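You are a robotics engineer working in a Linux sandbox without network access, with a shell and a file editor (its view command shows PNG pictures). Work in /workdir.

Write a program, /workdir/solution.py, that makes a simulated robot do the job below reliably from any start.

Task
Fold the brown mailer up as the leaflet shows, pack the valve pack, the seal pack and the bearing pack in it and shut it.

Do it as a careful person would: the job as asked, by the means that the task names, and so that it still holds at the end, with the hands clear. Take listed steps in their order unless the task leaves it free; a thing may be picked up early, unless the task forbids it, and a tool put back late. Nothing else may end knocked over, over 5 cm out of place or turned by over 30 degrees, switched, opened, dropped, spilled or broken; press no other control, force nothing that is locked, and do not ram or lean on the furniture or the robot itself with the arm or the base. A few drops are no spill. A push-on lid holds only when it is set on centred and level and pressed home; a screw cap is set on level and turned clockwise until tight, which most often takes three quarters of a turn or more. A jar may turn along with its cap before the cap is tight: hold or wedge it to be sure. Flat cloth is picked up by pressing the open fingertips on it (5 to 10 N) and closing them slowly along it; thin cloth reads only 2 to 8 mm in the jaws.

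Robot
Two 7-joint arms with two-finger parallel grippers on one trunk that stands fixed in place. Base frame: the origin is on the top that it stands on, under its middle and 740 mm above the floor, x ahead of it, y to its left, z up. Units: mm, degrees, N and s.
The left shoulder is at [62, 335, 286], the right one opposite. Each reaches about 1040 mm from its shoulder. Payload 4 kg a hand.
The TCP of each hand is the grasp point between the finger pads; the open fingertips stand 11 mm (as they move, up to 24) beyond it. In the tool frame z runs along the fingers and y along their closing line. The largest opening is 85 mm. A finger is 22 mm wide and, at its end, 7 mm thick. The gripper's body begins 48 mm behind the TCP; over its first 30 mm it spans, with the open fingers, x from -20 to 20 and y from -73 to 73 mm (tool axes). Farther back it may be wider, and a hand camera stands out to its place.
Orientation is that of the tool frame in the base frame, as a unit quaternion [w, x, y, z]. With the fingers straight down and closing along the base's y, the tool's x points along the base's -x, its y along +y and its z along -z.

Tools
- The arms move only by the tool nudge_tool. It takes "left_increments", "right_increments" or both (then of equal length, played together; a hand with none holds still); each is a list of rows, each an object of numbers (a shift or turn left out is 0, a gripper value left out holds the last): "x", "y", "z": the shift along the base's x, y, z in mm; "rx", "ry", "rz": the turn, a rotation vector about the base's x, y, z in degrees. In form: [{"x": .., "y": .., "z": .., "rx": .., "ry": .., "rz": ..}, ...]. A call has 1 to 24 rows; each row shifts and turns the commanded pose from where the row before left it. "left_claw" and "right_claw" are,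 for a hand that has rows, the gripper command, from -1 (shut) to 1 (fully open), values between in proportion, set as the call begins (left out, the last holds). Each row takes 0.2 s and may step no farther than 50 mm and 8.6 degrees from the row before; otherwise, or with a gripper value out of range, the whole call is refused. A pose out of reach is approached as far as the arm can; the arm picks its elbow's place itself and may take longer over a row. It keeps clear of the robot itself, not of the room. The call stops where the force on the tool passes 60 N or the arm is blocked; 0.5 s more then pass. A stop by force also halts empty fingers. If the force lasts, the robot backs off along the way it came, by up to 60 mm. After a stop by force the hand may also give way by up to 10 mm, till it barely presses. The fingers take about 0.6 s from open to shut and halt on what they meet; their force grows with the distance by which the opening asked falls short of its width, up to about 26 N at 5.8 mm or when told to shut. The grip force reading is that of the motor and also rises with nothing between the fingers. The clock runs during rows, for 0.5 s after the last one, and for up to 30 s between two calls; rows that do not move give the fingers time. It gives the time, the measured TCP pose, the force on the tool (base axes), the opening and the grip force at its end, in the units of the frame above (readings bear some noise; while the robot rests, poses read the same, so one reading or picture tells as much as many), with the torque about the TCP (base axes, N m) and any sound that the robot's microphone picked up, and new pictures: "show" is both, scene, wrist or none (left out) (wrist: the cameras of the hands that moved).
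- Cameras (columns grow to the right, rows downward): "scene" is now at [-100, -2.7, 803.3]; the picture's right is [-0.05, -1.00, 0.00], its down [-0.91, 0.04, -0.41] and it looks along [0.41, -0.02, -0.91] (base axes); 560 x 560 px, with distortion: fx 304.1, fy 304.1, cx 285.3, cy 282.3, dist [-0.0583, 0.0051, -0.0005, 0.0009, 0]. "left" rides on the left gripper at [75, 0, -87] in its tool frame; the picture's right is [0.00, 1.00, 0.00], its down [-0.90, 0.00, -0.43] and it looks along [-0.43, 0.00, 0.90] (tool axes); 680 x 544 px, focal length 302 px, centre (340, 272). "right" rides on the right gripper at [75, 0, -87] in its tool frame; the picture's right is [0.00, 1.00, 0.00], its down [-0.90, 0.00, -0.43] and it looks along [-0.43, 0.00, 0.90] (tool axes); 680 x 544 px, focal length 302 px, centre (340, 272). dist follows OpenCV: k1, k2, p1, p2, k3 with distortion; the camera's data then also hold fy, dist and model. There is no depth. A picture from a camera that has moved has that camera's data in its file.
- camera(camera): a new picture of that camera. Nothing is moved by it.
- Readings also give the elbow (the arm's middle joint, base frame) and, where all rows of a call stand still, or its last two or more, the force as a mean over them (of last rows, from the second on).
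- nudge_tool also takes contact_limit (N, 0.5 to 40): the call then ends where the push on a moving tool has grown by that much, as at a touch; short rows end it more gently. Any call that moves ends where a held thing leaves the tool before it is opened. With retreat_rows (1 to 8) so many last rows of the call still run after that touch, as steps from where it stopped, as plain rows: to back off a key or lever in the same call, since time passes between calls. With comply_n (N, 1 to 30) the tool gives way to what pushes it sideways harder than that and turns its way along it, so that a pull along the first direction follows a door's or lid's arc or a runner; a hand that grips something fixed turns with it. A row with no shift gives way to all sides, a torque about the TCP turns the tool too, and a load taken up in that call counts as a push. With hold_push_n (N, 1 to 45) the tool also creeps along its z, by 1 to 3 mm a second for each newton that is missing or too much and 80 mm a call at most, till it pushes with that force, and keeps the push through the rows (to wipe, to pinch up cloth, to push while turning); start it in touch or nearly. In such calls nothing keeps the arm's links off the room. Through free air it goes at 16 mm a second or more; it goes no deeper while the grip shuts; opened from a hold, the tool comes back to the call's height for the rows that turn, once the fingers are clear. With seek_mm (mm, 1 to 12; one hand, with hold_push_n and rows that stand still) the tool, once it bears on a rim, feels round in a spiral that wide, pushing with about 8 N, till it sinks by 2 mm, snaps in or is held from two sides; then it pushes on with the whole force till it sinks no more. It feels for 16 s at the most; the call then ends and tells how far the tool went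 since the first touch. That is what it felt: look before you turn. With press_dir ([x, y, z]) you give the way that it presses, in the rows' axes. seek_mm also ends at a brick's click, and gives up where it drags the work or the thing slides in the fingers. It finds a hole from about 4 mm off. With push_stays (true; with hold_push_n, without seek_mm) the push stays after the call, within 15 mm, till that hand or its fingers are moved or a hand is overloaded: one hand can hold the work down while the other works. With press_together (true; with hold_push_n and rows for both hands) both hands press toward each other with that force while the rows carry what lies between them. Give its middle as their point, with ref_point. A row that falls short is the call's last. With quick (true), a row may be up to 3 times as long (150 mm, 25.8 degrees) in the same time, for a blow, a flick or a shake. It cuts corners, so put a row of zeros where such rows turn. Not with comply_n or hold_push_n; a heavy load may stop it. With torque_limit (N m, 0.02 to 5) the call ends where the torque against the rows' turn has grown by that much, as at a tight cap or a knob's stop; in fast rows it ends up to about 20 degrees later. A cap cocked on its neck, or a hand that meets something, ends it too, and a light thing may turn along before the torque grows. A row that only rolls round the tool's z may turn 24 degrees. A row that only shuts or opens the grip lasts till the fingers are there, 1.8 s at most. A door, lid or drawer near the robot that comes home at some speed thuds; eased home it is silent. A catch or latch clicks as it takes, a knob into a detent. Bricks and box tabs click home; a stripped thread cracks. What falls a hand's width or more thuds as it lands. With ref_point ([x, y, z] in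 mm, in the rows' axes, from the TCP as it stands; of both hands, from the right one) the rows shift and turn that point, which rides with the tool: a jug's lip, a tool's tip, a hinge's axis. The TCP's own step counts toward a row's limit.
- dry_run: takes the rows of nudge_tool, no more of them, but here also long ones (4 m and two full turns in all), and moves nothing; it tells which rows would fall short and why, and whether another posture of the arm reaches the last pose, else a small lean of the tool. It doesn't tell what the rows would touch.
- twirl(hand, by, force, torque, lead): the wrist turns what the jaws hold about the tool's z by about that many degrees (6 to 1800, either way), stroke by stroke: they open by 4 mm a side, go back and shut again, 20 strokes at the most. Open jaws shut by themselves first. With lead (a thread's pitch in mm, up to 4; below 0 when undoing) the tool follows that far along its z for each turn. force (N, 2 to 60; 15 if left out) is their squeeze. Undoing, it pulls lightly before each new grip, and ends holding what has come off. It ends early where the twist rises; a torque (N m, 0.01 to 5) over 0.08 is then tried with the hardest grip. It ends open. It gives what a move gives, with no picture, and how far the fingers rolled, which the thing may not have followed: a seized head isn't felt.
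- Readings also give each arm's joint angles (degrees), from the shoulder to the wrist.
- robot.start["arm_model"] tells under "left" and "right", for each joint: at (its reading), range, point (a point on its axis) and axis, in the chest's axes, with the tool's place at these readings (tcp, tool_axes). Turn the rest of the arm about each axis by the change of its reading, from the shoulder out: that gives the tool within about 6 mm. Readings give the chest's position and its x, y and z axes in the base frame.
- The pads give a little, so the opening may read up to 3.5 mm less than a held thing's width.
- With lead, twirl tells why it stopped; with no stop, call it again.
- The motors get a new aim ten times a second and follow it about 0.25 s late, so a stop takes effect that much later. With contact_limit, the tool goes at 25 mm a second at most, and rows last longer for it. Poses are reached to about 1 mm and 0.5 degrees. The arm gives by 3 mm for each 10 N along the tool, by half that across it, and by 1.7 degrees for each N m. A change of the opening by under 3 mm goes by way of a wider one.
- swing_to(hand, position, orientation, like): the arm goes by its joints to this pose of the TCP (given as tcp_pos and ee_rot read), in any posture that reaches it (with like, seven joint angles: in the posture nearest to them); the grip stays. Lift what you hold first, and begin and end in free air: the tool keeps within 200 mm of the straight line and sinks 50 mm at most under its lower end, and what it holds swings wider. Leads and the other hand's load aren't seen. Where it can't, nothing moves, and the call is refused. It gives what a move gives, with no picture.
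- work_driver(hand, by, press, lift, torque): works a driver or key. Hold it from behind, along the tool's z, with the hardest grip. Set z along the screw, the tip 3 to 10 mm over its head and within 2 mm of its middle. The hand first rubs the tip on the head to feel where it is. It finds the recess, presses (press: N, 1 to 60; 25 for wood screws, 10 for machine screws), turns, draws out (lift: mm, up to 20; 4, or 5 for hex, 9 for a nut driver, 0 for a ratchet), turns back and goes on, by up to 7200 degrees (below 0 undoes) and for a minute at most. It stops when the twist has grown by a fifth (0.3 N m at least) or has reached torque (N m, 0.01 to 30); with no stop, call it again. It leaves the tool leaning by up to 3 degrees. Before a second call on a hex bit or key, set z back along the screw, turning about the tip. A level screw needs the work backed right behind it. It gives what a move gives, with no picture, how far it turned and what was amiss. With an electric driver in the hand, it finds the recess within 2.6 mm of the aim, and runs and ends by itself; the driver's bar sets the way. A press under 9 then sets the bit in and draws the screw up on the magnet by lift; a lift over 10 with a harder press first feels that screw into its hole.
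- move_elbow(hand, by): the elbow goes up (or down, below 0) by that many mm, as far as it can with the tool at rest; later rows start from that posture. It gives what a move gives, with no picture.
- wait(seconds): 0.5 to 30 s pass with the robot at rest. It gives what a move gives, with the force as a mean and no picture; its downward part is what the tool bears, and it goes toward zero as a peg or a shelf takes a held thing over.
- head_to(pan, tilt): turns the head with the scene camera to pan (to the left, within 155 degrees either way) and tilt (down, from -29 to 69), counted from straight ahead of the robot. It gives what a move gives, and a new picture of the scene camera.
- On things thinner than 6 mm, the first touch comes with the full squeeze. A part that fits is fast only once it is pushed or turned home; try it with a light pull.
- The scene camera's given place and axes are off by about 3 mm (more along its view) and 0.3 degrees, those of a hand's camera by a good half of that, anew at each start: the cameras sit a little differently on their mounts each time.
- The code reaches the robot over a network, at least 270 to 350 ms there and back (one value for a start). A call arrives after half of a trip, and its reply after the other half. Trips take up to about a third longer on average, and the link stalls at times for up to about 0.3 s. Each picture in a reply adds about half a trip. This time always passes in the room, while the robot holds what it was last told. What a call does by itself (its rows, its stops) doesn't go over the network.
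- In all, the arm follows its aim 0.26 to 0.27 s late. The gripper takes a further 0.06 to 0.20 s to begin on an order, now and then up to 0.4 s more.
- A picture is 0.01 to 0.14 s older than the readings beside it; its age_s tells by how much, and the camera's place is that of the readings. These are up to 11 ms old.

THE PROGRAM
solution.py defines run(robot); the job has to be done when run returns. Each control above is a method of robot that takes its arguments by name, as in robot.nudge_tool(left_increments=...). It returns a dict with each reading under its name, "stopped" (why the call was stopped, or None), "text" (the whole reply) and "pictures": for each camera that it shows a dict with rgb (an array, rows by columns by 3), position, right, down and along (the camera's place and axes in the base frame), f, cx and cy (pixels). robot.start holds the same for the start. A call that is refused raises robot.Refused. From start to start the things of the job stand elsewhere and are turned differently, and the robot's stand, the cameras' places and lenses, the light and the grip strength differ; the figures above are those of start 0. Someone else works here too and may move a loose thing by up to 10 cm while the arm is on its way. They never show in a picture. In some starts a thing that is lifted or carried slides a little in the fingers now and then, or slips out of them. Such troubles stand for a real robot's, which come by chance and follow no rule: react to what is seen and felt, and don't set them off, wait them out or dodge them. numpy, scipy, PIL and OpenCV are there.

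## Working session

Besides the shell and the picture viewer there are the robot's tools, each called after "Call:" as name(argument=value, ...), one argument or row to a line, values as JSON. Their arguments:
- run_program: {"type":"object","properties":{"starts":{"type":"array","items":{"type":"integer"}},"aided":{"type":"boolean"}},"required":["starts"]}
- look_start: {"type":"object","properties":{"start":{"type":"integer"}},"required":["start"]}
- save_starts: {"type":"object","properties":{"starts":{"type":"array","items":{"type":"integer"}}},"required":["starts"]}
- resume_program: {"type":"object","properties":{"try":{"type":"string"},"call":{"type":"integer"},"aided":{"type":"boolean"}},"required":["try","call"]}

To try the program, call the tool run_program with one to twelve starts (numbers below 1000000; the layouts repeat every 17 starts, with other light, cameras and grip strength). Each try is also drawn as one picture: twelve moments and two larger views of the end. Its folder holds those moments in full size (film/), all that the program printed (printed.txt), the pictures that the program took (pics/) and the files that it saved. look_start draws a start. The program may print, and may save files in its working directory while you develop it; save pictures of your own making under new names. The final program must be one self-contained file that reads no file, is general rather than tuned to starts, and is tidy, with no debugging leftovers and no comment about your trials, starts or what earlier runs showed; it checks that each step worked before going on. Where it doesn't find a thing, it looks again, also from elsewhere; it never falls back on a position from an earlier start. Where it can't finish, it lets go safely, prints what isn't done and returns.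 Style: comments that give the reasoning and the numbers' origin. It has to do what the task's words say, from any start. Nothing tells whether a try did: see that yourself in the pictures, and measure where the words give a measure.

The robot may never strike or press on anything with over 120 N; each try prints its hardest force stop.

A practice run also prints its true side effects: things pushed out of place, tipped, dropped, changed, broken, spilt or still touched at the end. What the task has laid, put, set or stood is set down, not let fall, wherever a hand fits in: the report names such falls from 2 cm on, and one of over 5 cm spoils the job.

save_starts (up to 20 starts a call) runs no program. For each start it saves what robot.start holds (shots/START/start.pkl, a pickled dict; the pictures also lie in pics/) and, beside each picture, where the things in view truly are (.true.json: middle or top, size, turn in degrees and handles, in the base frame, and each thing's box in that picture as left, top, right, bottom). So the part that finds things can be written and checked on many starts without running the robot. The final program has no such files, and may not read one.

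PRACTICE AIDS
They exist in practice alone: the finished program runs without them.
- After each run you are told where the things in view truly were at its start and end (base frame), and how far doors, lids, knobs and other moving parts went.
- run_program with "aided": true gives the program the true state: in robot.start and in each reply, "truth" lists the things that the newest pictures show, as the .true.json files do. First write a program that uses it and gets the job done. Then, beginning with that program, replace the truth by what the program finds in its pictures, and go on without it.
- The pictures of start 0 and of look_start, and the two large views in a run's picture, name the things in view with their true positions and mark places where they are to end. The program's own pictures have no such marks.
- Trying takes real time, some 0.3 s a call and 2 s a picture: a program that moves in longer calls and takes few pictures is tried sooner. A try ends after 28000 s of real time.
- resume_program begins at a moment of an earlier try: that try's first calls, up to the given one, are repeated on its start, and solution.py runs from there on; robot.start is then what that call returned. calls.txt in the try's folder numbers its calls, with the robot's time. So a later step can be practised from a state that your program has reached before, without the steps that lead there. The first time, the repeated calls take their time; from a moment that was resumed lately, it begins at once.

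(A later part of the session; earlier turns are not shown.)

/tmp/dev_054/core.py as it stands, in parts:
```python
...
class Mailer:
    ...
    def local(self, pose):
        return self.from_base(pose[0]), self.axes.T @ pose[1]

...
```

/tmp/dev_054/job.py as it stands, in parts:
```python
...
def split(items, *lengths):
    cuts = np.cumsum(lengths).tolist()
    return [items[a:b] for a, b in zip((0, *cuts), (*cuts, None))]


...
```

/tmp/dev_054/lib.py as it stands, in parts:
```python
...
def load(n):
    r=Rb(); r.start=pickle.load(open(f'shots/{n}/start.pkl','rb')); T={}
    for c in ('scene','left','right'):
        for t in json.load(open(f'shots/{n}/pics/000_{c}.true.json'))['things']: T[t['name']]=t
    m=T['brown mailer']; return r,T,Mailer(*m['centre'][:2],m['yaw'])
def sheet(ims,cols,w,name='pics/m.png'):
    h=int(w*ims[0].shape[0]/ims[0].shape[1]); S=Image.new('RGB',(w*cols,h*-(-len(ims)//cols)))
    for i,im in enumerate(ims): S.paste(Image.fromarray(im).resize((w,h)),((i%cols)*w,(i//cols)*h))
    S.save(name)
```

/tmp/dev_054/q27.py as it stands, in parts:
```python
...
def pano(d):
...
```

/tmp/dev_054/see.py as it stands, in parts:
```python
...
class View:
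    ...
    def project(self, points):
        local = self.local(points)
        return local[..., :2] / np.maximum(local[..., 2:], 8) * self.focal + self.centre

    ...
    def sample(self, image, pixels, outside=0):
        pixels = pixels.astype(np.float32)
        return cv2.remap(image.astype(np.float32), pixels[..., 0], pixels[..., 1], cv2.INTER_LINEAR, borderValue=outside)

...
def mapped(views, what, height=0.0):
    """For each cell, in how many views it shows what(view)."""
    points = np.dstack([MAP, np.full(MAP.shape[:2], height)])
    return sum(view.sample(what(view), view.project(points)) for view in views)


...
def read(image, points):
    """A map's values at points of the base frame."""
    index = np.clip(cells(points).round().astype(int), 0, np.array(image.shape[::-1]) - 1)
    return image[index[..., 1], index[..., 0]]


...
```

```bash
cd /workdir && python3 dev/q27.py 054_start54 2>&1 | tail -3; python3 - <<'E'
import pickle,numpy as np
S=pickle.load(open('runs/054_start54/scene.pkl','rb'))
print(S['table']); print({k:(getattr(v,'shape',v)) for k,v in S['room'].items()})
L=pickle.load(open('runs/054_start54/log.pkl','rb'))
for c,n,k,r in L['replies']:
    if r.get('stopped') and 'blocked' in r['stopped']:
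        print(c,n,r['right_elbow'],r['right_tcp_pos'],r['right_joint angles'],r['stopped'][:100])
E
cat dev/q27.py
```

```text
054_start54 [ 51  25  18 159 143  76  39   0   0   0   0   0   0]
{'middle': array([ 18.05569458, 301.87329102]), 'half': array([705.20727539, 396.81997681]), 'yaw': 90.520856320858, 'axes': array([[-0.00909053, -0.99995868],
       [ 0.99995868, -0.00909053]])}
{'open': (550, 650), 'back': (2,), 'leaflets': [(array([-88.05074108, 247.00610483]), array([-0.99492589, -0.10061048]), np.float32(241.09221))]}
93 nudge_tool [104.6, -437.4, 688.4] [111.1, -110.1, 269.0] [110.4, -16.2, -0.6, 132.7, 28.0, 61.8, 111.7] stopped in row 4 (right hand): the arm was blocked (forearm on something outside); the commanded pos
124 nudge_tool [89.5, -435.9, 692.0] [130.3, -86.5, 284.2] [102.0, -15.1, -12.2, 134.5, 37.8, 59.7, 127.5] stopped in row 5 (right hand): the arm was blocked (forearm on something outside); the commanded pos
472 nudge_tool [261.3, -436.2, 639.8] [348.4, -225.9, 78.9] [-26.2, 32.6, -19.2, 135.0, -50.4, 27.9, 57.1] stopped in row 2 (right hand): the arm was blocked (upper arm on something outside); the commanded p
536 nudge_tool [316.9, -420.5, 608.1] [367.9, -212.2, 80.8] [-18.5, 40.5, -4.0, 124.3, -51.3, 49.9, 62.7] stopped in row 2 (right hand): the arm was blocked (upper arm on something outside); the commanded p
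# panoramas of all runs -> table rectangles
exec(open('/workdir/dev/rl.py').read())
import re
def pano(d):
    L,rig=load_run(d); eyes=Eyes(rig); files={}
    for f in sorted(glob.glob(f'runs/{d}/pics/0[0-2]*scene.json')):
        j=json.load(open(f)); files.setdefault(tuple(np.round(j['along'],2)),f[:-5]+'.png')
    views=[]
    for c,n,k,x in L['replies']:
        if n=='head_to' and len(views)<5:
            rig.reply=x; p=x['pictures']['scene']; views.append(eyes.view('scene',p|{'rgb':np.array(Image.open(files[tuple(np.round(p['along'],2))]).convert('RGB'))}))
    return views
if __name__=='__main__':
    ims=[]
    for d in sys.argv[1:]:
        vs=pano(d); n=mapped(vs,lambda v:~v.robot); g=mapped(vs,lambda v:(v.green*~v.robot).astype(np.float32))/np.maximum(n,0.5)
        rgb=np.dstack([mapped(vs,lambda v:(v.rgb[...,k]*~v.robot).astype(np.float32))/np.maximum(n,0.5) for k in range(3)]).clip(0,255).astype(np.uint8)
        ims+=[rgb,cv2.applyColorMap((g*800).clip(0,255).astype(np.uint8),cv2.COLORMAP_JET)[...,::-1].copy()]
        print(d,np.histogram(g[g>0.05],np.arange(0.05,0.4,0.025))[0]//100)
    sheet(ims,4,380,'pics/m.png')
```

```bash
cd /workdir && grep -n 'class \|^def ' dev/see.py && sed -n '/^class Rectangle/,/^def find_blank/p' dev/see.py
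```

```text
8:def disc(radius):
12:def opened(mask, radius):
16:def grown(mask, radius):
20:def robot_parts(rig, camera):
33:class View:
142:def agreement(views, box):
146:def climbed(views, box, steps):
159:def sought(views, box):
165:def swept(views, box, name):
173:class Eyes:
254:def mapped(views, what, height=0.0):
260:def cells(points):
265:def read(image, points):
271:def painted(polygons):
278:def blobs(mask, least):
285:class Rectangle:
302:def find_blank(views, table):
315:def find_table(views):
327:class Room:
371:class Pack(collections.namedtuple("Pack", "x y yaw size base")):
386:def likeness(view, name):
401:def fit_pack(views, name, seeds, base=0.0, tumbled=False):
449:def pack_seeds(views, free):
class Rectangle:
    """The least rectangle round points on the table; its first axis is the long one."""

    def __init__(self, points):
        middle, size, angle = cv2.minAreaRect(np.asarray(points, np.float32))
        self.middle, self.half = np.array(middle), np.sort(size)[::-1] / 2
        self.yaw = angle + 90 * (size[1] > size[0])
        self.axes = turn(W, self.yaw)[:2, :2]

    def local(self, points):
        return (np.asarray(points)[..., :2] - self.middle) @ self.axes

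    def inside(self, points):
        """How far inside the points lie."""
        return (self.half - abs(self.local(points))).min(-1)


def find_blank(views, table):
```

View /workdir/pics/m.png

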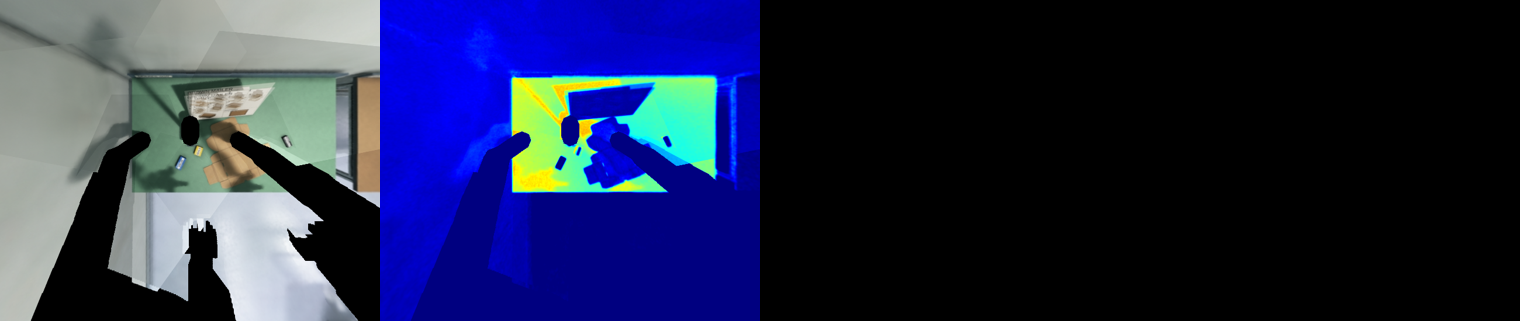

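```bash
cd /workdir && sed -n '1,141p;250,284p;315,370p' dev/see.py
```

```text
# ------------------------------------------------------------------ seeing

CAMERA_NAMES = ("scene", *HANDS)
ROUND = np.array([unit(p) for p in itertools.product((-1, 0, 1), repeat=3) if any(p)])


def disc(radius):
    return cv2.getStructuringElement(cv2.MORPH_ELLIPSE, (2 * radius + 1,) * 2)


def opened(mask, radius):
    return cv2.morphologyEx(mask.astype(np.uint8), cv2.MORPH_OPEN, disc(radius))


def grown(mask, radius):
    return cv2.dilate(mask.astype(np.uint8), disc(radius)) > 0


def robot_parts(rig, camera):
    """The robot as convex sets of points, a little too big, without the parts behind this camera."""
    links = [((-50, 0, 0), (15, 0, 90), 62), ((0, 0, 100), (-160, 0, 750), 33)]
    parts = []
    for hand in HANDS:
        joints = rig.joint_places(hand)
        chain = [joints[0] * (1, 1, 0), *joints[1:]]
        links += list(zip(chain, chain[1:], (62, 72, 68, 66, 56, 54)))[:4 if hand == camera else 6]
        corners = hand_corners(rig.pose(hand), float(round(rig.width(hand))), 2.5).reshape(-1, 8, 3)
        parts += [corners[0], *corners[7 if hand == camera else 1:]]
    return parts + [np.vstack([a + r * ROUND, b + r * ROUND]) for a, b, r in links]


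class View:
    """A picture without lens distortion, and what its pixels show by their colour."""

    def __init__(self, camera, picture, parts, load, mount, level):
        self.camera, self.rgb = camera, picture["rgb"]
        self.focal = np.array([picture["f"], picture.get("fy", picture["f"])])
        self.centre = np.array([picture["cx"], picture["cy"]]) - 0.5
        self.given = np.array(picture["position"], float), np.column_stack([picture[k] for k in ("right", "down", "along")])
        self.remount(mount)
        if "dist" in picture:
            lens = np.vstack([np.column_stack([np.diag(self.focal), self.centre]), W])
            self.rgb = cv2.undistort(self.rgb, lens, np.array(picture["dist"], float))
        red, green, blue = np.moveaxis(cv2.GaussianBlur(self.rgb.astype(np.float32), (0, 0), 0.8), -1, 0)
        # Shares of the whole light stay the same in the arms' shadows. In warmth the
        # card reads 0.15 to 0.28, by the camera's cast (level), and white 0.2 less.
        self.light = red + green + blue + 20
        self.warm, self.green, self.blue = ((3 * c + 20 - self.light) / self.light for c in (red, green, blue))
        self.yellow = (self.blue < -0.34) & (self.green > 0.11) & (red > green)
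        self.table = (self.green > 0.075) & (green > red + 3) & (green > blue + 3) & ~self.yellow
        self.robot, self.load = self.covered(parts), load
        self.classify(level)

    def classify(self, level):
        # In deep shade the card is lit by the green table and loses warmth, and under 70 no colour can be told.
        self.level, self.tan = level, self.warm - level + np.interp(self.light, (130, 300), (0.16, 0.1))
        self.card = (self.tan > 0) & ~self.yellow
        # The table tints the robot a little, so only strong colours count as seen past it.
        past = (self.card | self.yellow | self.table & (self.green > 0.11) | (self.blue > 0.25)) & (self.light > 150)
        self.hidden = grown(opened(self.robot & ~past, 1), 3) | (self.light < 70) & ~self.card

    def remount(self, mount):
        """Correct the camera's given place by a shift (mm) and a turn (degrees) in its own axes."""
        place, axes = self.given
        self.place, self.axes = place + axes @ mount[:3], axes @ Rotation.from_rotvec(mount[3:], degrees=True).as_matrix()

    def local(self, points):
        return (points - self.place) @ self.axes

    def project(self, points):
        local = self.local(points)
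        return local[..., :2] / np.maximum(local[..., 2:], 8) * self.focal + self.centre

    def drawn(self, polygons):
        mask = np.zeros(self.rgb.shape[:2], np.uint8)
        for polygon in polygons:
            cv2.fillPoly(mask, [(np.clip(polygon, -8000, 8000) * 8).round().astype(np.int32)], 1, shift=3)
        return mask

    def covered(self, bodies):
        """The pixels that convex sets of points cover."""
        return self.drawn([cv2.convexHull(self.project(p).astype(np.float32)) for p in bodies if (self.local(p)[:, 2] > 15).any()]) > 0

    def sample(self, image, pixels, outside=0):
        pixels = pixels.astype(np.float32)
        return cv2.remap(image.astype(np.float32), pixels[..., 0], pixels[..., 1], cv2.INTER_LINEAR, borderValue=outside)

    def silhouette(self, box):
        return self.drawn([self.project(face) for face in box.faces()])

    def agreement(self, box):
        """How much card, and how much else, shows inside the mailer's outline, in square mm."""
        inside = (self.silhouette(box) > 0) & ~self.hidden
        # Packs may show in the hand, and in the box once that stands.
        packs = self.load + [box.to_base(CORNERS * (92, 56, 11) + 14 * W)] * (box.rolled() == 2)
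        scale = max(np.linalg.norm(box.origin - self.place), 250) / self.focal[0]
        return np.array([np.count_nonzero(inside & self.card), np.count_nonzero(inside & ~self.card & ~self.covered(packs))]) * scale ** 2

    def edges(self, box, mm):
        """Where the card's edge shows within so many mm of the mailer's outline.

        For each point of the outline that it is found at: the point, its
        panel, the way that moves it outward in the picture, and how far out
        the edge lies (mm)."""
        points, along, normal, panel = box.rims()
        local = self.local(points)
        scale = np.maximum(local[:, 2], 1) / self.focal[0]
        across = (self.project(points + along) - self.project(points)) @ [[0, -1], [1, 0]]
        across /= np.linalg.norm(across, axis=1, keepdims=True) + 1e-9
        points, normal, panel, local, scale = (np.concatenate([a, a]) for a in (points, normal, panel, local, scale))
        across = np.concatenate([across, -across])
        way = np.column_stack([across, -(across * local[:, :2]).sum(1) / np.maximum(local[:, 2], 1)]) @ self.axes.T
        points = points + HINGE_W * normal * np.sign((normal * way).sum(1, keepdims=True))
        pixels = self.project(points)
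        covered = self.sample(self.silhouette(box), pixels[:, None] + across[:, None] * [[-3], [2.2], [4], [7]], 1) > 0.3
        keep = covered[:, 0] & ~covered[:, 1:].any(1) & (local[:, 2] > 50)
        points, panel, way, scale, pixels, across = (a[keep] for a in (points, panel, way, scale, pixels, across))
        if not keep.any():
            return points, panel, way, scale, scale
        steps = np.arange(-44, 45)
        line = pixels[:, None] + across[:, None] * steps[:, None]
        tan, hidden = self.sample(self.tan, line), self.sample(self.hidden, line, 1)
        inner, outer = (sum(np.roll(tan, s * k, 1) for k in (2, 3)) / 2 for s in (1, -1))
        found = ((inner > 0) & (outer < -0.02) & (inner - outer > 0.08)
                 & (sum(np.roll(hidden, k, 1) for k in (-3, 0, 3)) < 0.1)
                 & (abs(steps) <= np.clip(mm / scale, 2, 40)[:, None]))
        rise = np.roll(tan, 1, 1) - np.roll(tan, -1, 1)
        found &= (rise >= np.roll(rise, 1, 1)) & (rise >= np.roll(rise, -1, 1))
        best = np.argmin(np.where(found, abs(steps), 99), 1)
        # Blur mixes the colours in proportion, so the card's share summed across the edge places it within a pixel.
        near = np.take_along_axis(self.sample(self.warm * self.light, line), np.clip(best[:, None] + np.arange(-3, 4), 0, 88), 1)
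        share = np.clip((near - near[:, -1:]) / np.maximum(near[:, :1] - near[:, -1:], 1), 0, 1)
        out = (steps[best] + share.sum(1) - 3.5) * scale
        return tuple(a[found.any(1)] for a in (points, panel, way, out, scale))


# How far off the cameras' given places and axes are (mm, degrees), as the robot's maker states.
MOUNT_SPREAD = np.array([(2.5, 2.5, 4, 0.25, 0.25, 0.25)] + [(1.4, 1.4, 2, 0.14, 0.14, 0.14)] * 2).ravel()


MAP_FROM = np.array([-900.0, -1300.0])
MAP = MAP_FROM + CELL * np.moveaxis(np.mgrid[:550, :650], 0, -1)


def mapped(views, what, height=0.0):
    """For each cell, in how many views it shows what(view)."""
    points = np.dstack([MAP, np.full(MAP.shape[:2], height)])
    return sum(view.sample(what(view), view.project(points)) for view in views)


def cells(points):
    """Points of the base frame as (column, row) of the maps."""
    return ((np.asarray(points)[..., :2] - MAP_FROM) / CELL)[..., ::-1]


def read(image, points):
    """A map's values at points of the base frame."""
    index = np.clip(cells(points).round().astype(int), 0, np.array(image.shape[::-1]) - 1)
    return image[index[..., 1], index[..., 0]]


def painted(polygons):
    mask = np.zeros(MAP.shape[:2], np.uint8)
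    for polygon in polygons:
        cv2.fillPoly(mask, [(cells(polygon) * 8).round().astype(np.int32)], 1, shift=3)
    return mask


def blobs(mask, least):
    """The places of the cells of each patch of at least so many square mm, the largest first."""
    _, labels, stats, _ = cv2.connectedComponentsWithStats(mask.astype(np.uint8))
    areas = stats[1:, cv2.CC_STAT_AREA] * CELL ** 2
    return [MAP[labels == k + 1] for k in np.argsort(-areas) if areas[k] >= least]


def find_table(views):
    """The table is green. So is a shadow on the wall to a camera with that cast, but not half as much."""
    seen = mapped(views, lambda view: ~view.robot)
    green = mapped(views, lambda view: view.green * ~view.robot) / np.maximum(seen, 0.5)
    table = mapped(views, lambda view: view.table & ~view.robot) > 0.5
    if not (table & (green > 0.11)).any():
        return None
    own, others = np.median(green[table & (green > 0.11)]), np.percentile(green[(seen > 0.5) & (green < 0.11)], 70)
    patches = blobs(opened(table & (green > others + 0.4 * (own - others)), 4), 15000)
    return Rectangle(np.vstack(patches)) if patches else None


class Room:
    """The table, the leaflet that stands at its back and the walls that may stand round it."""

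    def __init__(self, views, table, box):
        self.table = table
        other = mapped(views, lambda view: ~view.table & ~view.robot & (view.light > 200))
        other = other > mapped(views, lambda view: view.table & ~view.hidden) + 0.5
        other = opened(other & (table.inside(MAP) > 8) & ~grown(painted(box.faces()), 3), 7)
        # Glare can bleach the table too, but only the leaflet has brown drawings on it.
        brown = mapped(views, lambda view: view.card & ~view.robot) > 0.5
        patches = [patch for patch in blobs(other, 5000) if read(brown, patch).sum() * CELL ** 2 > 500]
        hulls = [cv2.convexHull(np.vstack(patches).astype(np.float32))[:, 0]] if patches else []
        self.open = (table.inside(MAP) > 0) & ~grown(painted(hulls), 3)
        self.back = table.axes[:, 1] * np.sign(table.local(hulls[0].mean(0) if hulls else 2 * table.middle - box.origin[:2])[1])
        self.leaflets = []
        for hull in hulls:
            # It stands on the long side of its patch that faces the table's front. It is 420 mm wide, hidden or not,
            # and the shadow under it takes some 10 mm off the patch.
            corners = cv2.approxPolyDP(hull, 9, True)[:, 0]
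            sides = [(a, b) for a, b in zip(corners, np.roll(corners, -1, 0)) if ((a + b) / 2 - hull.mean(0)) @ self.back < 0]
            a, b = max(sides, key=lambda side: abs(np.subtract(*side) @ table.axes[:, 0]) - abs(np.subtract(*side) @ self.back))
            rear = unit((b - a) @ [[0, 1], [-1, 0]])
            rear *= np.sign(rear @ self.back)
            self.leaflets.append(((a + b) / 2 - 10 * rear, rear, 210 + abs(420 - np.linalg.norm(b - a)) / 2))

    def gap(self, points):
        """Distance to the walls and to the leaflet, an A3 board that leans back by 27 degrees.

        A wall is taken to stand at the table's back and 170 mm beyond each end;
        the front is where a person would stand."""
        places, z = points[..., :2] - self.table.middle, points[..., 2]
        gap = np.minimum(self.table.half[1] + 20 - places @ self.back, self.table.half[0] + 170 - abs(places @ self.table.axes[:, 0]))
        for foot, rear, half in self.leaflets:
            places = points[..., :2] - foot
            beyond = np.stack([abs(places @ (rear[1], -rear[0])) - half, z * sin(27) - places @ rear * cos(27), z - 270])
            gap = np.minimum(gap, np.linalg.norm(np.maximum(beyond, 0), axis=0) + np.minimum(beyond.max(0), 0))
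        return gap


# --------------------------------------------------------------- the packs

PACK_SIZES = {"valve pack": (85, 40, 20), "seal pack": (60, 45, 17), "bearing pack": (75, 35, 17)}
```

```bash
cd /workdir && cat dev/rl.py && sed -n '/^class Arm/,/^def ball_gap/p' dev/core.py && cat > dev/q28.py <<'E'
# panorama pictures of a run, and the map at floor height
exec(open('/workdir/dev/q27.py').read().split("if __name__")[0])
ims=[]
for d in sys.argv[1:]:
    vs=pano(d); ims+=[v.rgb for v in vs]
    h=-740.
    n=mapped(vs,lambda v:~v.robot,h)
    ims.append(np.dstack([mapped(vs,lambda v:(v.rgb[...,k]*~v.robot).astype(np.float32),h)/np.maximum(n,0.5) for k in range(3)]).clip(0,255).astype(np.uint8))
sheet(ims,3,520,'pics/m.png')
E
python3 dev/q28.py 054_start54
```

```text
exec(open('/workdir/dev/lib2.py').read())
def load_run(d):
    L=pickle.load(open(f'runs/{d}/log.pkl','rb')); r=Rb(); r.start=L['start']; return L,Rig(r)
def texts(L,*calls):
    for c,n,k,x in L['replies']:
        if c in calls: print(c,n,{a:(len(b) if isinstance(b,list) else b) for a,b in k.items()},x['stopped'],'\n',x['text'][:420])
def views_of(d,L,rig,call):
    """the three views of the look that began after this call"""
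    lk=[l for l in L['looks'] if l['call']==call][0]; eyes=Eyes(rig); eyes.mounts,eyes.doubt,eyes.levels=lk['mounts'],lk['doubt'],dict(lk['levels'])
    files={}
    for f in sorted(glob.glob(f'runs/{d}/pics/*.json')):
        if not f.endswith('true.json'): j=json.load(open(f)); files.setdefault((tuple(np.round(j['position'],1)),j.get('age_s')),[]).append(f[:-5]+'.png')
    views=[]
    for c,n,k,x in L['replies']:
        if call<c<=call+3:
            if n=='head_to': rig.reply=x
            for cam,p in x['pictures'].items():
                f=files[tuple(np.round(p['position'],1)),p.get('age_s')]; f=min(f,key=lambda q: abs(int(os.path.basename(q).split('_')[0])-c-8))
                views.append(eyes.view(cam,p|{'rgb':np.array(Image.open(f).convert('RGB'))}))
    return lk,eyes,views
def overlay(views,boxes,name='pics/m.png',w=620,mask=False):
    ims=[]
    for v in views:
        im=v.rgb.copy()
        if mask:
            bad=(v.silhouette(boxes[0])>0)&~v.hidden&~v.card; im[bad]=(255,0,255); im[v.hidden]//=2
        for b,col in zip(boxes,((255,255,0),(0,255,255))):
            for f in b.faces()[::2]: cv2.polylines(im,[np.clip(v.project(f),-5000,5000).round().astype(np.int32)],True,col)
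        ims.append(cv2.resize(im,(680,544)) if v.camera!='scene' else cv2.resize(im[120:440,80:480],(680,544)))
    sheet(ims,3,w,name)
def load_snap(d,call):
    L,rig=load_run(d); s=L['snaps'][call]; S=pickle.load(open(f'runs/{d}/scene.pkl','rb')); sc=Scene(rig); vars(rig).update(s['rig']); rig.reply=s['reply']
    sc.room=Room.__new__(Room); vars(sc.room).update(S['room']); sc.room.table=Rectangle.__new__(Rectangle); vars(sc.room.table).update(S['table']); rig.obstacles.append(sc.room.gap)
    sc.box=Mailer(*s['box']); sc.doubts=s['doubts']; sc.packs={n:Pack(*p) for n,p in s['packs'].items()}
    return L,rig,sc,Chooser(rig,sc.room)
class Arm:
    """One arm as a shoulder, elbow and wrist with the elbow kept up; good to a few degrees.

    Its methods take one pose or arrays of them."""

    def __init__(self, start, hand):
        model = start["arm_model"][hand]
        chest, origin = np.array(start["chest axes"]).T, np.array(start["chest position"])
        point = np.array(model["point"]) @ chest.T + origin
        self.shoulder = np.array([*point[0, :2], point[1, 2]])
        self.upper = np.linalg.norm(point[3] - point[1])
        self.fore = np.linalg.norm(point[5] - point[3])
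        self.tool = np.linalg.norm(np.array(model["tcp"]) - model["point"][5])
        self.limits = np.array(model["range"], float)
        # The two arms are mirror images, so their roll joints count opposite ways.
        sense = np.sign(model["axis"][0][2])
        self.signs = np.array([sense, 1, -sense, 1, -sense, 1, -sense])

    def joints(self, pose):
        """Joint angles for a TCP pose; out of reach, those of the straight arm."""
        place, axes = pose
        way = place - self.tool * axes[..., 2] - self.shoulder
        far = np.linalg.norm(way, axis=-1)
        bend = np.arccos(np.clip((far ** 2 - self.upper ** 2 - self.fore ** 2) / (2 * self.upper * self.fore), -1, 1))
        swing = np.arctan2(way[..., 1], way[..., 0])
        lean = np.arccos(way[..., 2] / far) - np.arctan2(self.fore * np.sin(bend), self.upper + self.fore * np.cos(bend))
        x, y, z = np.moveaxis(axes, -2, 0)
        s, c, sf, cf = (f(a)[..., None] for a in (swing, lean + bend) for f in (np.sin, np.cos))
        under, across, along = cf * (c * x + s * y) - sf * z, c * y - s * x, sf * (c * x + s * y) + cf * z
        return self.signs * np.degrees(np.stack(
            [swing, lean, 0 * lean, bend, np.arctan2(across[..., 2], under[..., 2]),
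             np.arccos(np.clip(along[..., 2], -1, 1)), np.arctan2(-along[..., 1], along[..., 0])], -1))

    def pose(self, joints):
        q = joints * self.signs
        upper = Rotation.from_euler("ZY", q[..., :2], degrees=True).as_matrix()
        fore = Rotation.from_euler("ZY", q[..., :2] + q[..., 2:4] * (0, 1), degrees=True).as_matrix()
        axes = fore @ Rotation.from_euler("ZYZ", q[..., 4:] + (0, 0, 180), degrees=True).as_matrix()
        return self.shoulder + self.upper * upper[..., 2] + self.fore * fore[..., 2] + self.tool * axes[..., 2], axes

    def slack(self, q):
        """Way left to the nearest joint limit or to a straight elbow or wrist, roughly in mm at the hand."""
        limits = np.minimum(q - self.limits[:, 0], self.limits[:, 1] - q) * (3, 3, 3, 5, 3, 3, 1.5)
        slack = np.minimum(limits.min(-1), np.minimum(2 * (q[..., 3] - 25), 3 * (q[..., 5] - 8)))
        # Along a path, a roll joint that jumps by half a turn has run through its end stop.
        if q.ndim > 1:
            slack[..., 1:][np.abs(np.diff(q, axis=-2)).max(-1) > 150] = -100
        return slack

    def elbow(self, q):
        swing, lean = q[..., 0] * self.signs[0], q[..., 1]
        return self.shoulder + self.upper * np.stack([sin(lean) * cos(swing), sin(lean) * sin(swing), cos(lean)], -1)

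    def balls(self, pose, q, opening):
        """The whole arm as balls (x, y, z, radius), from its foot to the fingers."""
        place, axes = pose
        chain = [self.shoulder * (1, 1, 0.1) + 0 * place, self.shoulder + 0 * place, self.elbow(q),
                 place - self.tool * axes[..., 2], place - 150 * axes[..., 2]]
        links = [a + (b - a) * k / n for a, b, n in zip(chain, chain[1:], (5, 8, 7, 5)) for k in range(n)]
        y, z = opening / 2, reach(opening)
        hand = np.array([(0, 0, -150, 42), (0, 0, -120, 42), (0, 0, -75, 32), (-44, 0, -102, 26),
                         (82, 0, -98, 28), (60, 24, -155, 30), (60, -24, -155, 30)]
                        + [(0, s * a, b, r) for s in (1, -1) for a, b, r in
                           [(48 + y / 4, -68, 24), (y + 16, z - 52, 21), (y + 6, z - 26, 14), (y + 4, z - 8, 13)]])
        middles = np.concatenate([np.stack(links, -2), hand[:, :3] @ np.swapaxes(axes, -1, -2) + place[..., None, :]], -2)
        # The links are 46 mm round; the shoulder's and elbow's housings stand out farther.
        radii = np.array([65 if k in (5, 13) else 46 for k in range(len(links))] + list(hand[:, 3]))
        return np.concatenate([middles, radii[:, None] + 0 * middles[..., :1]], -1)


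def ball_gap(arms, other):
```

View /workdir/pics/m.png

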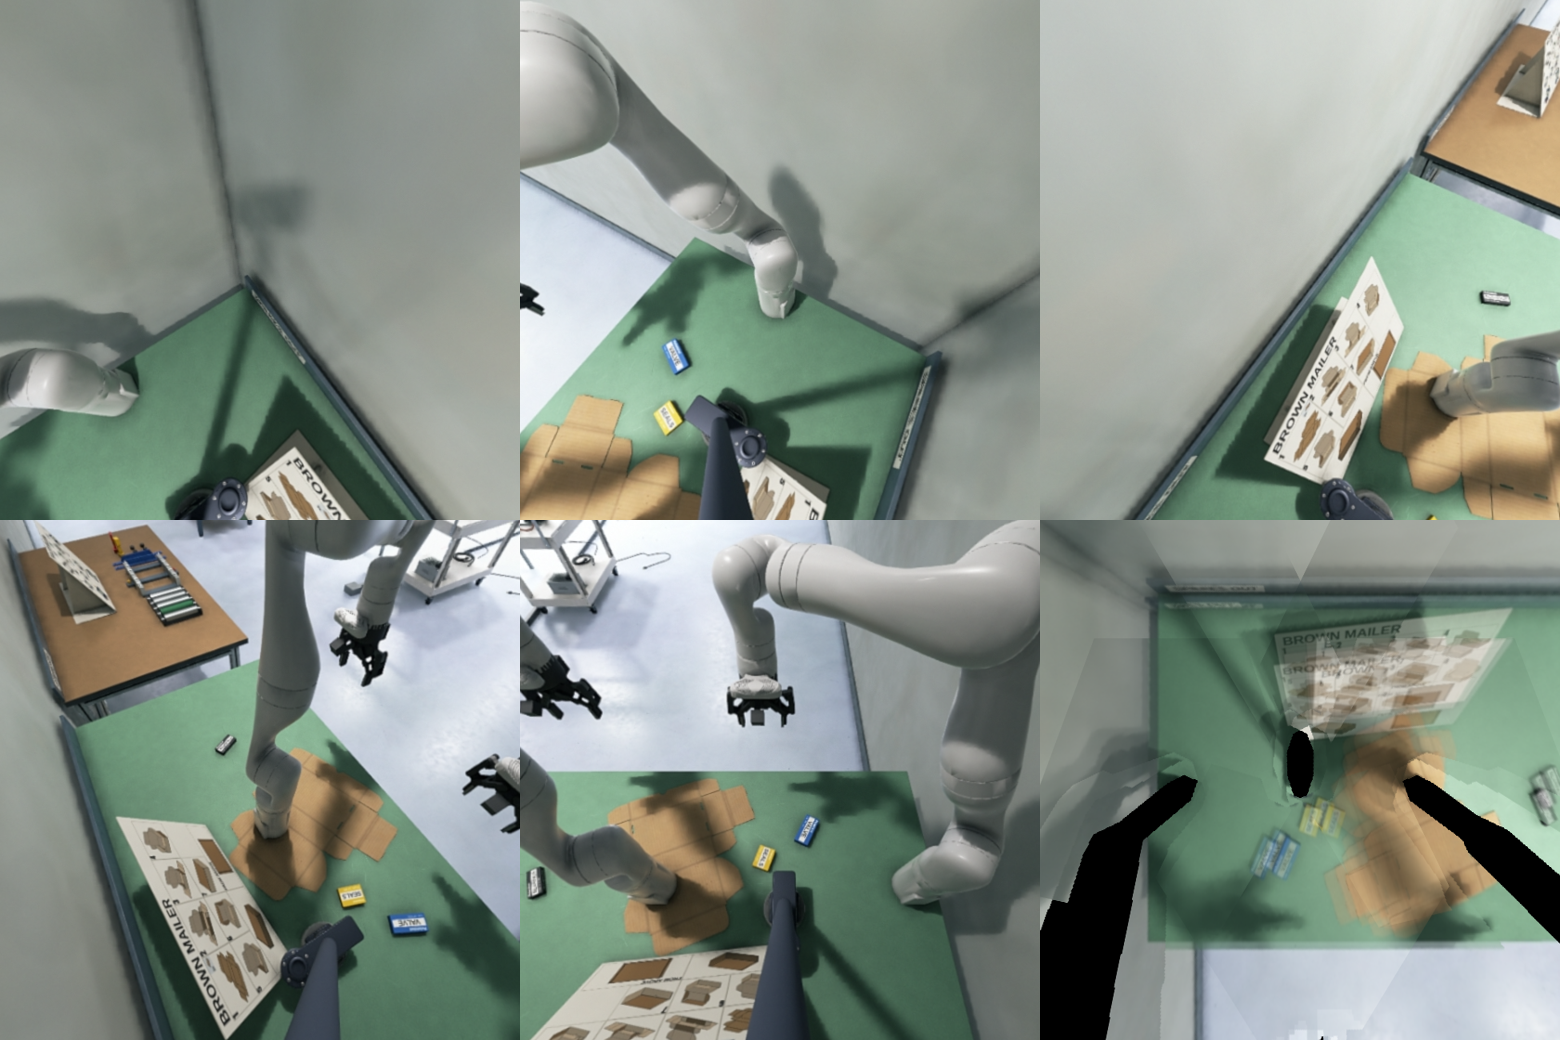

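```bash
cd /workdir && cat dev/lib2.py | head -30; ls runs | grep -E '^05[0234]' | tr '\n' ' '; cat > dev/q29.py <<'E'
# floor maps in the table's frame
exec(open('/workdir/dev/q27.py').read().split("if __name__")[0])
def floor_map(d,h=-740.):
    vs=pano(d); S=pickle.load(open(f'runs/{d}/scene.pkl','rb')); T=S['table']; back=S['room']['back']; a=np.array([back[1],-back[0]])
    g=np.mgrid[-500:1300:5,-1400:1400:5].astype(float)
    P=T['middle']-g[0][...,None]*back+g[1][...,None]*a; P=np.dstack([P,np.full(P.shape[:2],h)])
    f=lambda what: sum(v.sample(what(v),v.project(P))*(v.local(P)[...,2]>50) for v in vs)
    n=f(lambda v:~v.robot)
    im=np.dstack([f(lambda v:(v.rgb[...,k]*~v.robot).astype(np.float32))/np.maximum(n,0.5) for k in range(3)]).clip(0,255).astype(np.uint8).copy()
    for s in (-1,1):
        for m,c in ((0,(255,0,0)),(100,(255,255,0)),(200,(0,255,255))):
            x=int((1400+s*(T['half'][0]+m))/5); cv2.line(im,(x,300),(x,360),c)
    cv2.putText(im,d[9:]+' L%d'%(int(d[9:])%17)+' %d'%T['half'][0],(5,25),0,0.8,(255,0,255),2)
    return im
if __name__=='__main__':
    sheet([floor_map(d) for d in sys.argv[1:]],4,480,'pics/m.png')
E
time python3 dev/q29.py 053_start34 054_start52 053_start36 054_start54 053_start38 054_start56 054_start57 054_start58 054_start59 054_start60 054_start61 053_start45 054_start63 054_start64 054_start65 054_start66 050_start16
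```

```text
import os; os.environ['PARTS']=os.environ.get('PARTS','core rig see scene plans place')
exec(open('/workdir/dev/lib.py').read())
def scene_data(n):
    f=glob.glob(f'data/scene{n}.pkl')
    return pickle.load(open(f[0],'rb'))
def load_scene(n,rig=None):
    d=scene_data(n); r,T,M=load(n); r.start|=d['reply']; rig=rig or Rig(r); sc=Scene(rig)
    sc.room=Room.__new__(Room); vars(sc.room).update(d['room']); sc.room.table=Rectangle.__new__(Rectangle); vars(sc.room.table).update(d['table'])
    sc.box=Mailer(*d['box']); sc.packs={k:Pack(*p) for k,p in d['packs'].items()}; rig.obstacles.append(sc.room.gap)
    return sc
def reh():
    return [(Mailer(0,0,0,f),Step([Plan(*p) for p in s[0]],[Plan(*p) for p in s[1]],g)) for f,s,g in pickle.load(open('data/reh.pkl','rb'))]
def picture(sc,boxes=(),name=None):
    im=np.full(MAP.shape[:2]+(3,),255,np.uint8); im[sc.room.table.inside(MAP)>0]=(170,220,170); im[sc.room.gap(np.dstack([MAP,np.full(MAP.shape[:2],0)]))<0]=(90,90,255)
    im[sc.room.gap(np.dstack([MAP,np.full(MAP.shape[:2],300)]))<0]=(200,200,200)
    for k,b in enumerate([sc.box,*boxes]):
        for f in b.faces()[::2]: cv2.polylines(im,[cells(f).round().astype(np.int32)],True,[(150,80,0),(255,0,0),(0,0,0),(255,0,255)][min(k,3)])
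    for p in sc.packs.values(): im[painted([cv2.convexHull(p.corners()[:,:2].astype(np.float32))[:,0]])>0]=(255,150,0)
    for p in ((10,0),(60,333),(60,-333)): cv2.circle(im,tuple(cells(np.array(p)).astype(int).tolist()),12,(0,0,0),-1)
    return im[110:460,90:570][::-1,::-1].copy()
050_start0 050_start1 050_start10 050_start12 050_start16 050_start3 050_start4 050_start5 050_start6 050_start9 052_start0 052_start10 052_start11 052_start12 052_start13 052_start14 052_start15 052_start2 052_start5 052_start6 052_start7 052_start8 053_start34 053_start36 053_start38 053_start39 053_start41 053_start42 053_start44 053_start45 053_start46 053_start47 053_start48 053_start49 054_start52 054_start54 054_start56 054_start57 054_start58 054_start59 054_start60 054_start61 054_start63 054_start64 054_start65 054_start66 
real	0m18.260s
user	0m18.232s
sys	0m1.265s
```

View /workdir/pics/m.png

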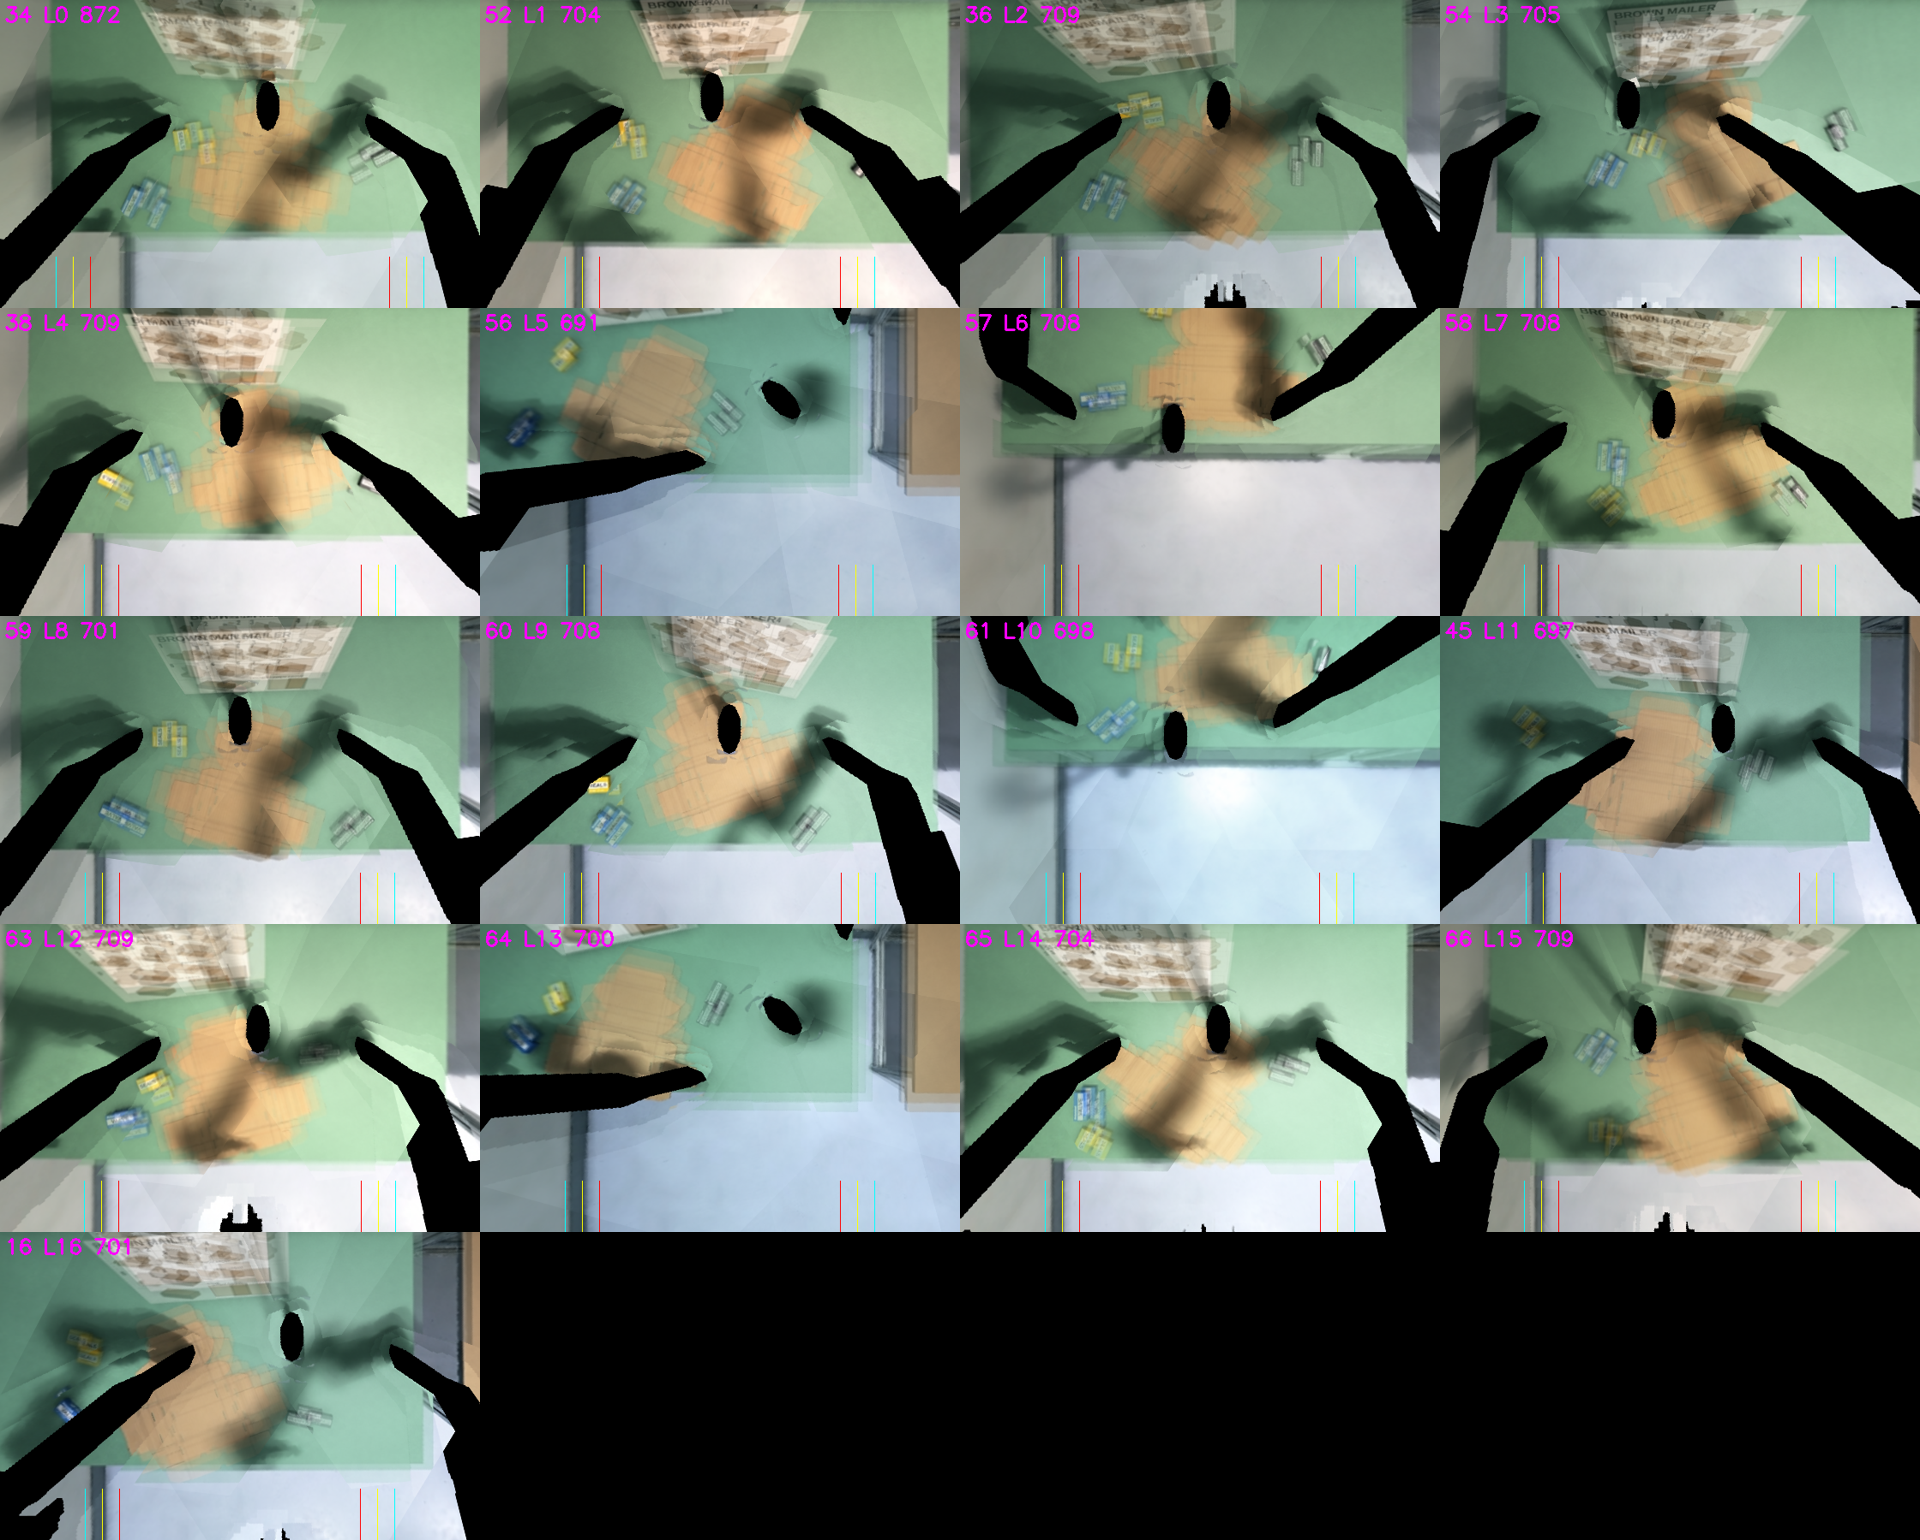

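```bash
cd /workdir && grep -n '' runs/054_start54/log.txt | sed -n '/bend outer_lifting -1/,$p' | cut -d: -f2- | awk '/^     *\[/{next} {print}' | cut -c1-210 | sed -n 1,75p
```

```text
bend outer_lifting -1 [457 959s]
    elbow [461 970s] right 57 -> 57 1.2s tool 0.4 
  way[462 972s] 16 right lean(-32,0,-v)@[-219.    0.   68.] hold lean(12,-0,+u)@[ 70. -10.   6.]
  look[465 973s] (345,-2,89) shift 2 edges 241 stray 0.012 n3 cpu 2.4 o+=44 i+=59 i-=54 | err 4.8 fe+:78/73 i+:59/51 lid:0/8
  look[471 983s] (345,-1,89) shift 1 edges 210 stray 0.057 n2 cpu 1.0  | err 4.2 fe+:78/73 o+:42/47 i+:59/51 back:77/73
  !! Slip stopped in row 2 (right hand): the arm was blocked (upper arm on something outside); the commanded pose is now the measured one [472 986s]
  look[475 987s] (345,-1,89) shift 0 edges 205 stray 0.067 n9 cpu 8.0 o-=0 i-=52 | err 4.1 fe+:78/73 o+:41/47 i+:60/51 back:78/73
stand_back [475 987s]
    elbow [478 1001s] right 44 -> 44 1.2s tool 0.2 
    elbow [480 1004s] right 38 -> 39 1.1s tool 0.6 
    elbow [482 1007s] right 35 -> 20 1.5s tool 0.1 
  look[485 1008s] (344,-1,89) shift 1 edges 322 stray 0.042 n2 cpu 1.6 i+=53 o-=2 i-=51 | err 2.7 fe+:78/73 tuck:0/27
bend outer_lifting -1 [485 1008s]
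  way[488 1017s] 19 right lean(-32,0,-v)@[-219.    0.   70.] hold lean(12,-0,+u)@[ 70. -10.   6.]
  look[491 1018s] (345,-1,89) shift 1 edges 256 stray 0.013 n2 cpu 0.9  | err 3.6 fe+:78/73 back:77/73 lid:0/8
  look[497 1026s] (345,-1,89) shift 0 edges 213 stray 0.014 n2 cpu 0.8  | err 3.8 fe+:78/73 back:77/73
  look[505 1040s] (345,-0,89) shift 1 edges 156 stray 0.019 n2 cpu 1.4 o-=44 i-=56 | err 1.7 fe+:78/73 back:78/73
roll 1 [505 1040s]
    elbow [508 1051s] right 175 -> 36 2.6s tool 0.4 
  way[509 1053s] 24 left lean(45,-8,-v)@[193.  -8.  57.] hold lean(-0,-0,-u)@[-97.  -0.  48.]
  look[512 1054s] (344,-1,89) shift 1 edges 272 stray 0.025 n2 cpu 2.6 front=69 o+=46 i+=50 o-=45 i-=54 | err 2.1 fe+:78/73
  look[520 1068s] (343,-2,89) shift 1 edges 354 stray 0.041 n2 cpu 3.3 front=93 back=95 o+=38 i+=50 fe-=106~4 be-=106~4 | err 2.8 fe+:78/88 fe-:106/100 be-:106/101
  look[532 1093s] (340,-4,89) shift 4 edges 282 stray 0.027 n2 cpu 0.8 back=90 fe+=90 be+=90 o+=90 t+=90 i+=90 fe-=100~3 be-=100~3 | err 3.0
roll -1 [532 1093s]
    elbow [535 1107s] left 76 -> 70 1.2s tool 0.2 
    elbow [537 1111s] left 72 -> 25 1.7s tool 0.4 
  approach failed: stopped in row 2 (right hand): the arm was blocked (upper arm on something outside); the commanded pose is now the measured one 6 33 [(29, 'right'), (28, 'right'), (28, 'right'), (27, 'right'
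  !! Slip stopped in row 2 (right hand): the arm was blocked (upper arm on something outside); the commanded pose is now the measured one [537 1111s]
  look[540 1112s] (340,-4,89) shift 1 edges 342 stray 0.038 n2 cpu 1.8 back=93 o-=44 i-=55 | err 3.0 fe-:100/88 be-:100/86 back:93/89 lid:0/7
roll -1 [540 1112s]
  way[541 1118s] 29 right lean(-45,-8,-v)@[-193.   -8.   56.] hold lean(-0,-0,+u)@[ 70. -10.   4.]
  look[544 1119s] (340,-3,89) shift 1 edges 256 stray 0.038 n2 cpu 1.7 o-=43 i-=57 | err 2.5 i-:57/53 fe-:100/88 be-:100/86 lid:0/7
  look[550 1128s] (340,-3,89) shift 0 edges 257 stray 0.034 n2 cpu 1.6 o-=43 i-=57 | err 2.5 i-:57/53 fe-:100/88 lid:0/6
  look[561 1148s] (340,-3,89) shift 0 edges 222 stray 0.023 n2 cpu 0.8 fe-=90 be-=90 o-=89 t-=90 i-=90 | err 2.7 lid:0/6
carry valve pack berths [561 1148s]
  search [566 1162s] 3 valve pack [317. 588.  45.] (85, 40, 20) true [ 315.  588.   10. -135.]
  grasp left (40,) lean(-0,-0,-u)@[0. 0. 7.] to [342. -60.  10.]
  look[575 1179s] (320,1,92) shift 26 edges 138 stray 0.057 n2 cpu 0.9 front=87 | err 5.2 tilt 12 t-:90/86 front:87/91 back:94/89 lid:0/15 tuck:0/82
  search [581 1189s] 3 valve pack [237. -63.   2.] (85, 40, 20) true [239. -62.  13.   3.]
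carry valve pack berths [581 1189s]
    elbow [583 1196s] left 38 -> 38 1.1s tool 0.1 
    elbow [585 1202s] left 78 -> 71 1.2s tool 0.2 
    elbow [587 1207s] left 104 -> 4 2.3s tool 0.4 
    elbow [595 1223s] left 72 -> 50 1.4s tool 0.7 
    elbow [597 1230s] left 115 -> 77 1.6s tool 0.3 
    elbow [604 1245s] left 127 -> 39 2.5s tool 0.1 
    elbow [608 1251s] right 40 -> 41 1.1s tool 1.2 
  !! Slip stopped in row 6 (right hand): the force on the tool passed its limit at 74 N (the readings are from after the stop); the commanded pose is now the measured one [608 1251s]
  search [614 1262s] 6 valve pack [132. -74.   0.] (85, 40, 20) true [143. -69.  13.  -1.]
carry valve pack berths [614 1262s]
  route slow 4 {'left': array([132., -74., 116.]), 'right': array([ 450., -240.,  290.])}
    elbow [616 1275s] left 70 -> 11 2.4s tool 0.2 
    elbow [618 1280s] left 44 -> 4 1.7s tool 0.4 
    elbow [627 1299s] left 99 -> 46 2.0s tool 0.6 
    elbow [634 1313s] left 93 -> 50 1.8s tool 0.4 
    elbow [638 1319s] right 36 -> 36 1.1s tool 0.1 
  !! Slip stopped in row 5 (right hand): the force on the tool passed its limit at 60 N (the readings are from after the stop); the commanded pose is now the measured one [638 1319s]
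  search [644 1329s] 6 valve pack [136. -73.  -1.] (85, 40, 20) true [144. -69.  13.  -1.]
carry valve pack berths [644 1329s]
    elbow [656 1364s] left 86 -> 18 2.3s tool 0.7 
    elbow [666 1382s] right 36 -> 30 1.3s tool 3.7 
  !! Slip stopped in row 6 (right hand): the force on the tool passed its limit at 89 N (the readings are from after the stop); the commanded pose is now the measured one [666 1382s]
    elbow [672 1393s] right 38 -> 38 1.1s tool 0.2 
  search [674 1395s] 8 valve pack [139. -70.   0.] (85, 40, 20) true [148. -67.  13.  -2.]
carry valve pack berths [674 1395s]
  route slow 5 {'left': array([139., -70., 116.]), 'right': array([ 450., -240.,  290.])}
    elbow [677 1413s] left 41 -> 41 1.2s tool 0.1 
    elbow [679 1415s] left 76 -> 74 1.1s tool 0.3 
    elbow [681 1419s] left 40 -> 39 1.2s tool 0.6 
    elbow [683 1422s] left 101 -> 70 1.6s tool 0.8 
    elbow [685 1426s] left 81 -> 3 2.1s tool 0.4 
    elbow [693 1442s] left 46 -> 46 1.1s tool 0.1 
    elbow [695 1445s] left 48 -> 32 1.5s tool 0.1 
    elbow [702 1460s] left 71 -> 1 2.6s tool 0.2 
  !! Slip stopped in row 6 (right hand): the force on the tool passed its limit at 90 N (the readings are from after the stop); the commanded pose is now the measured one [705 1465s]
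```

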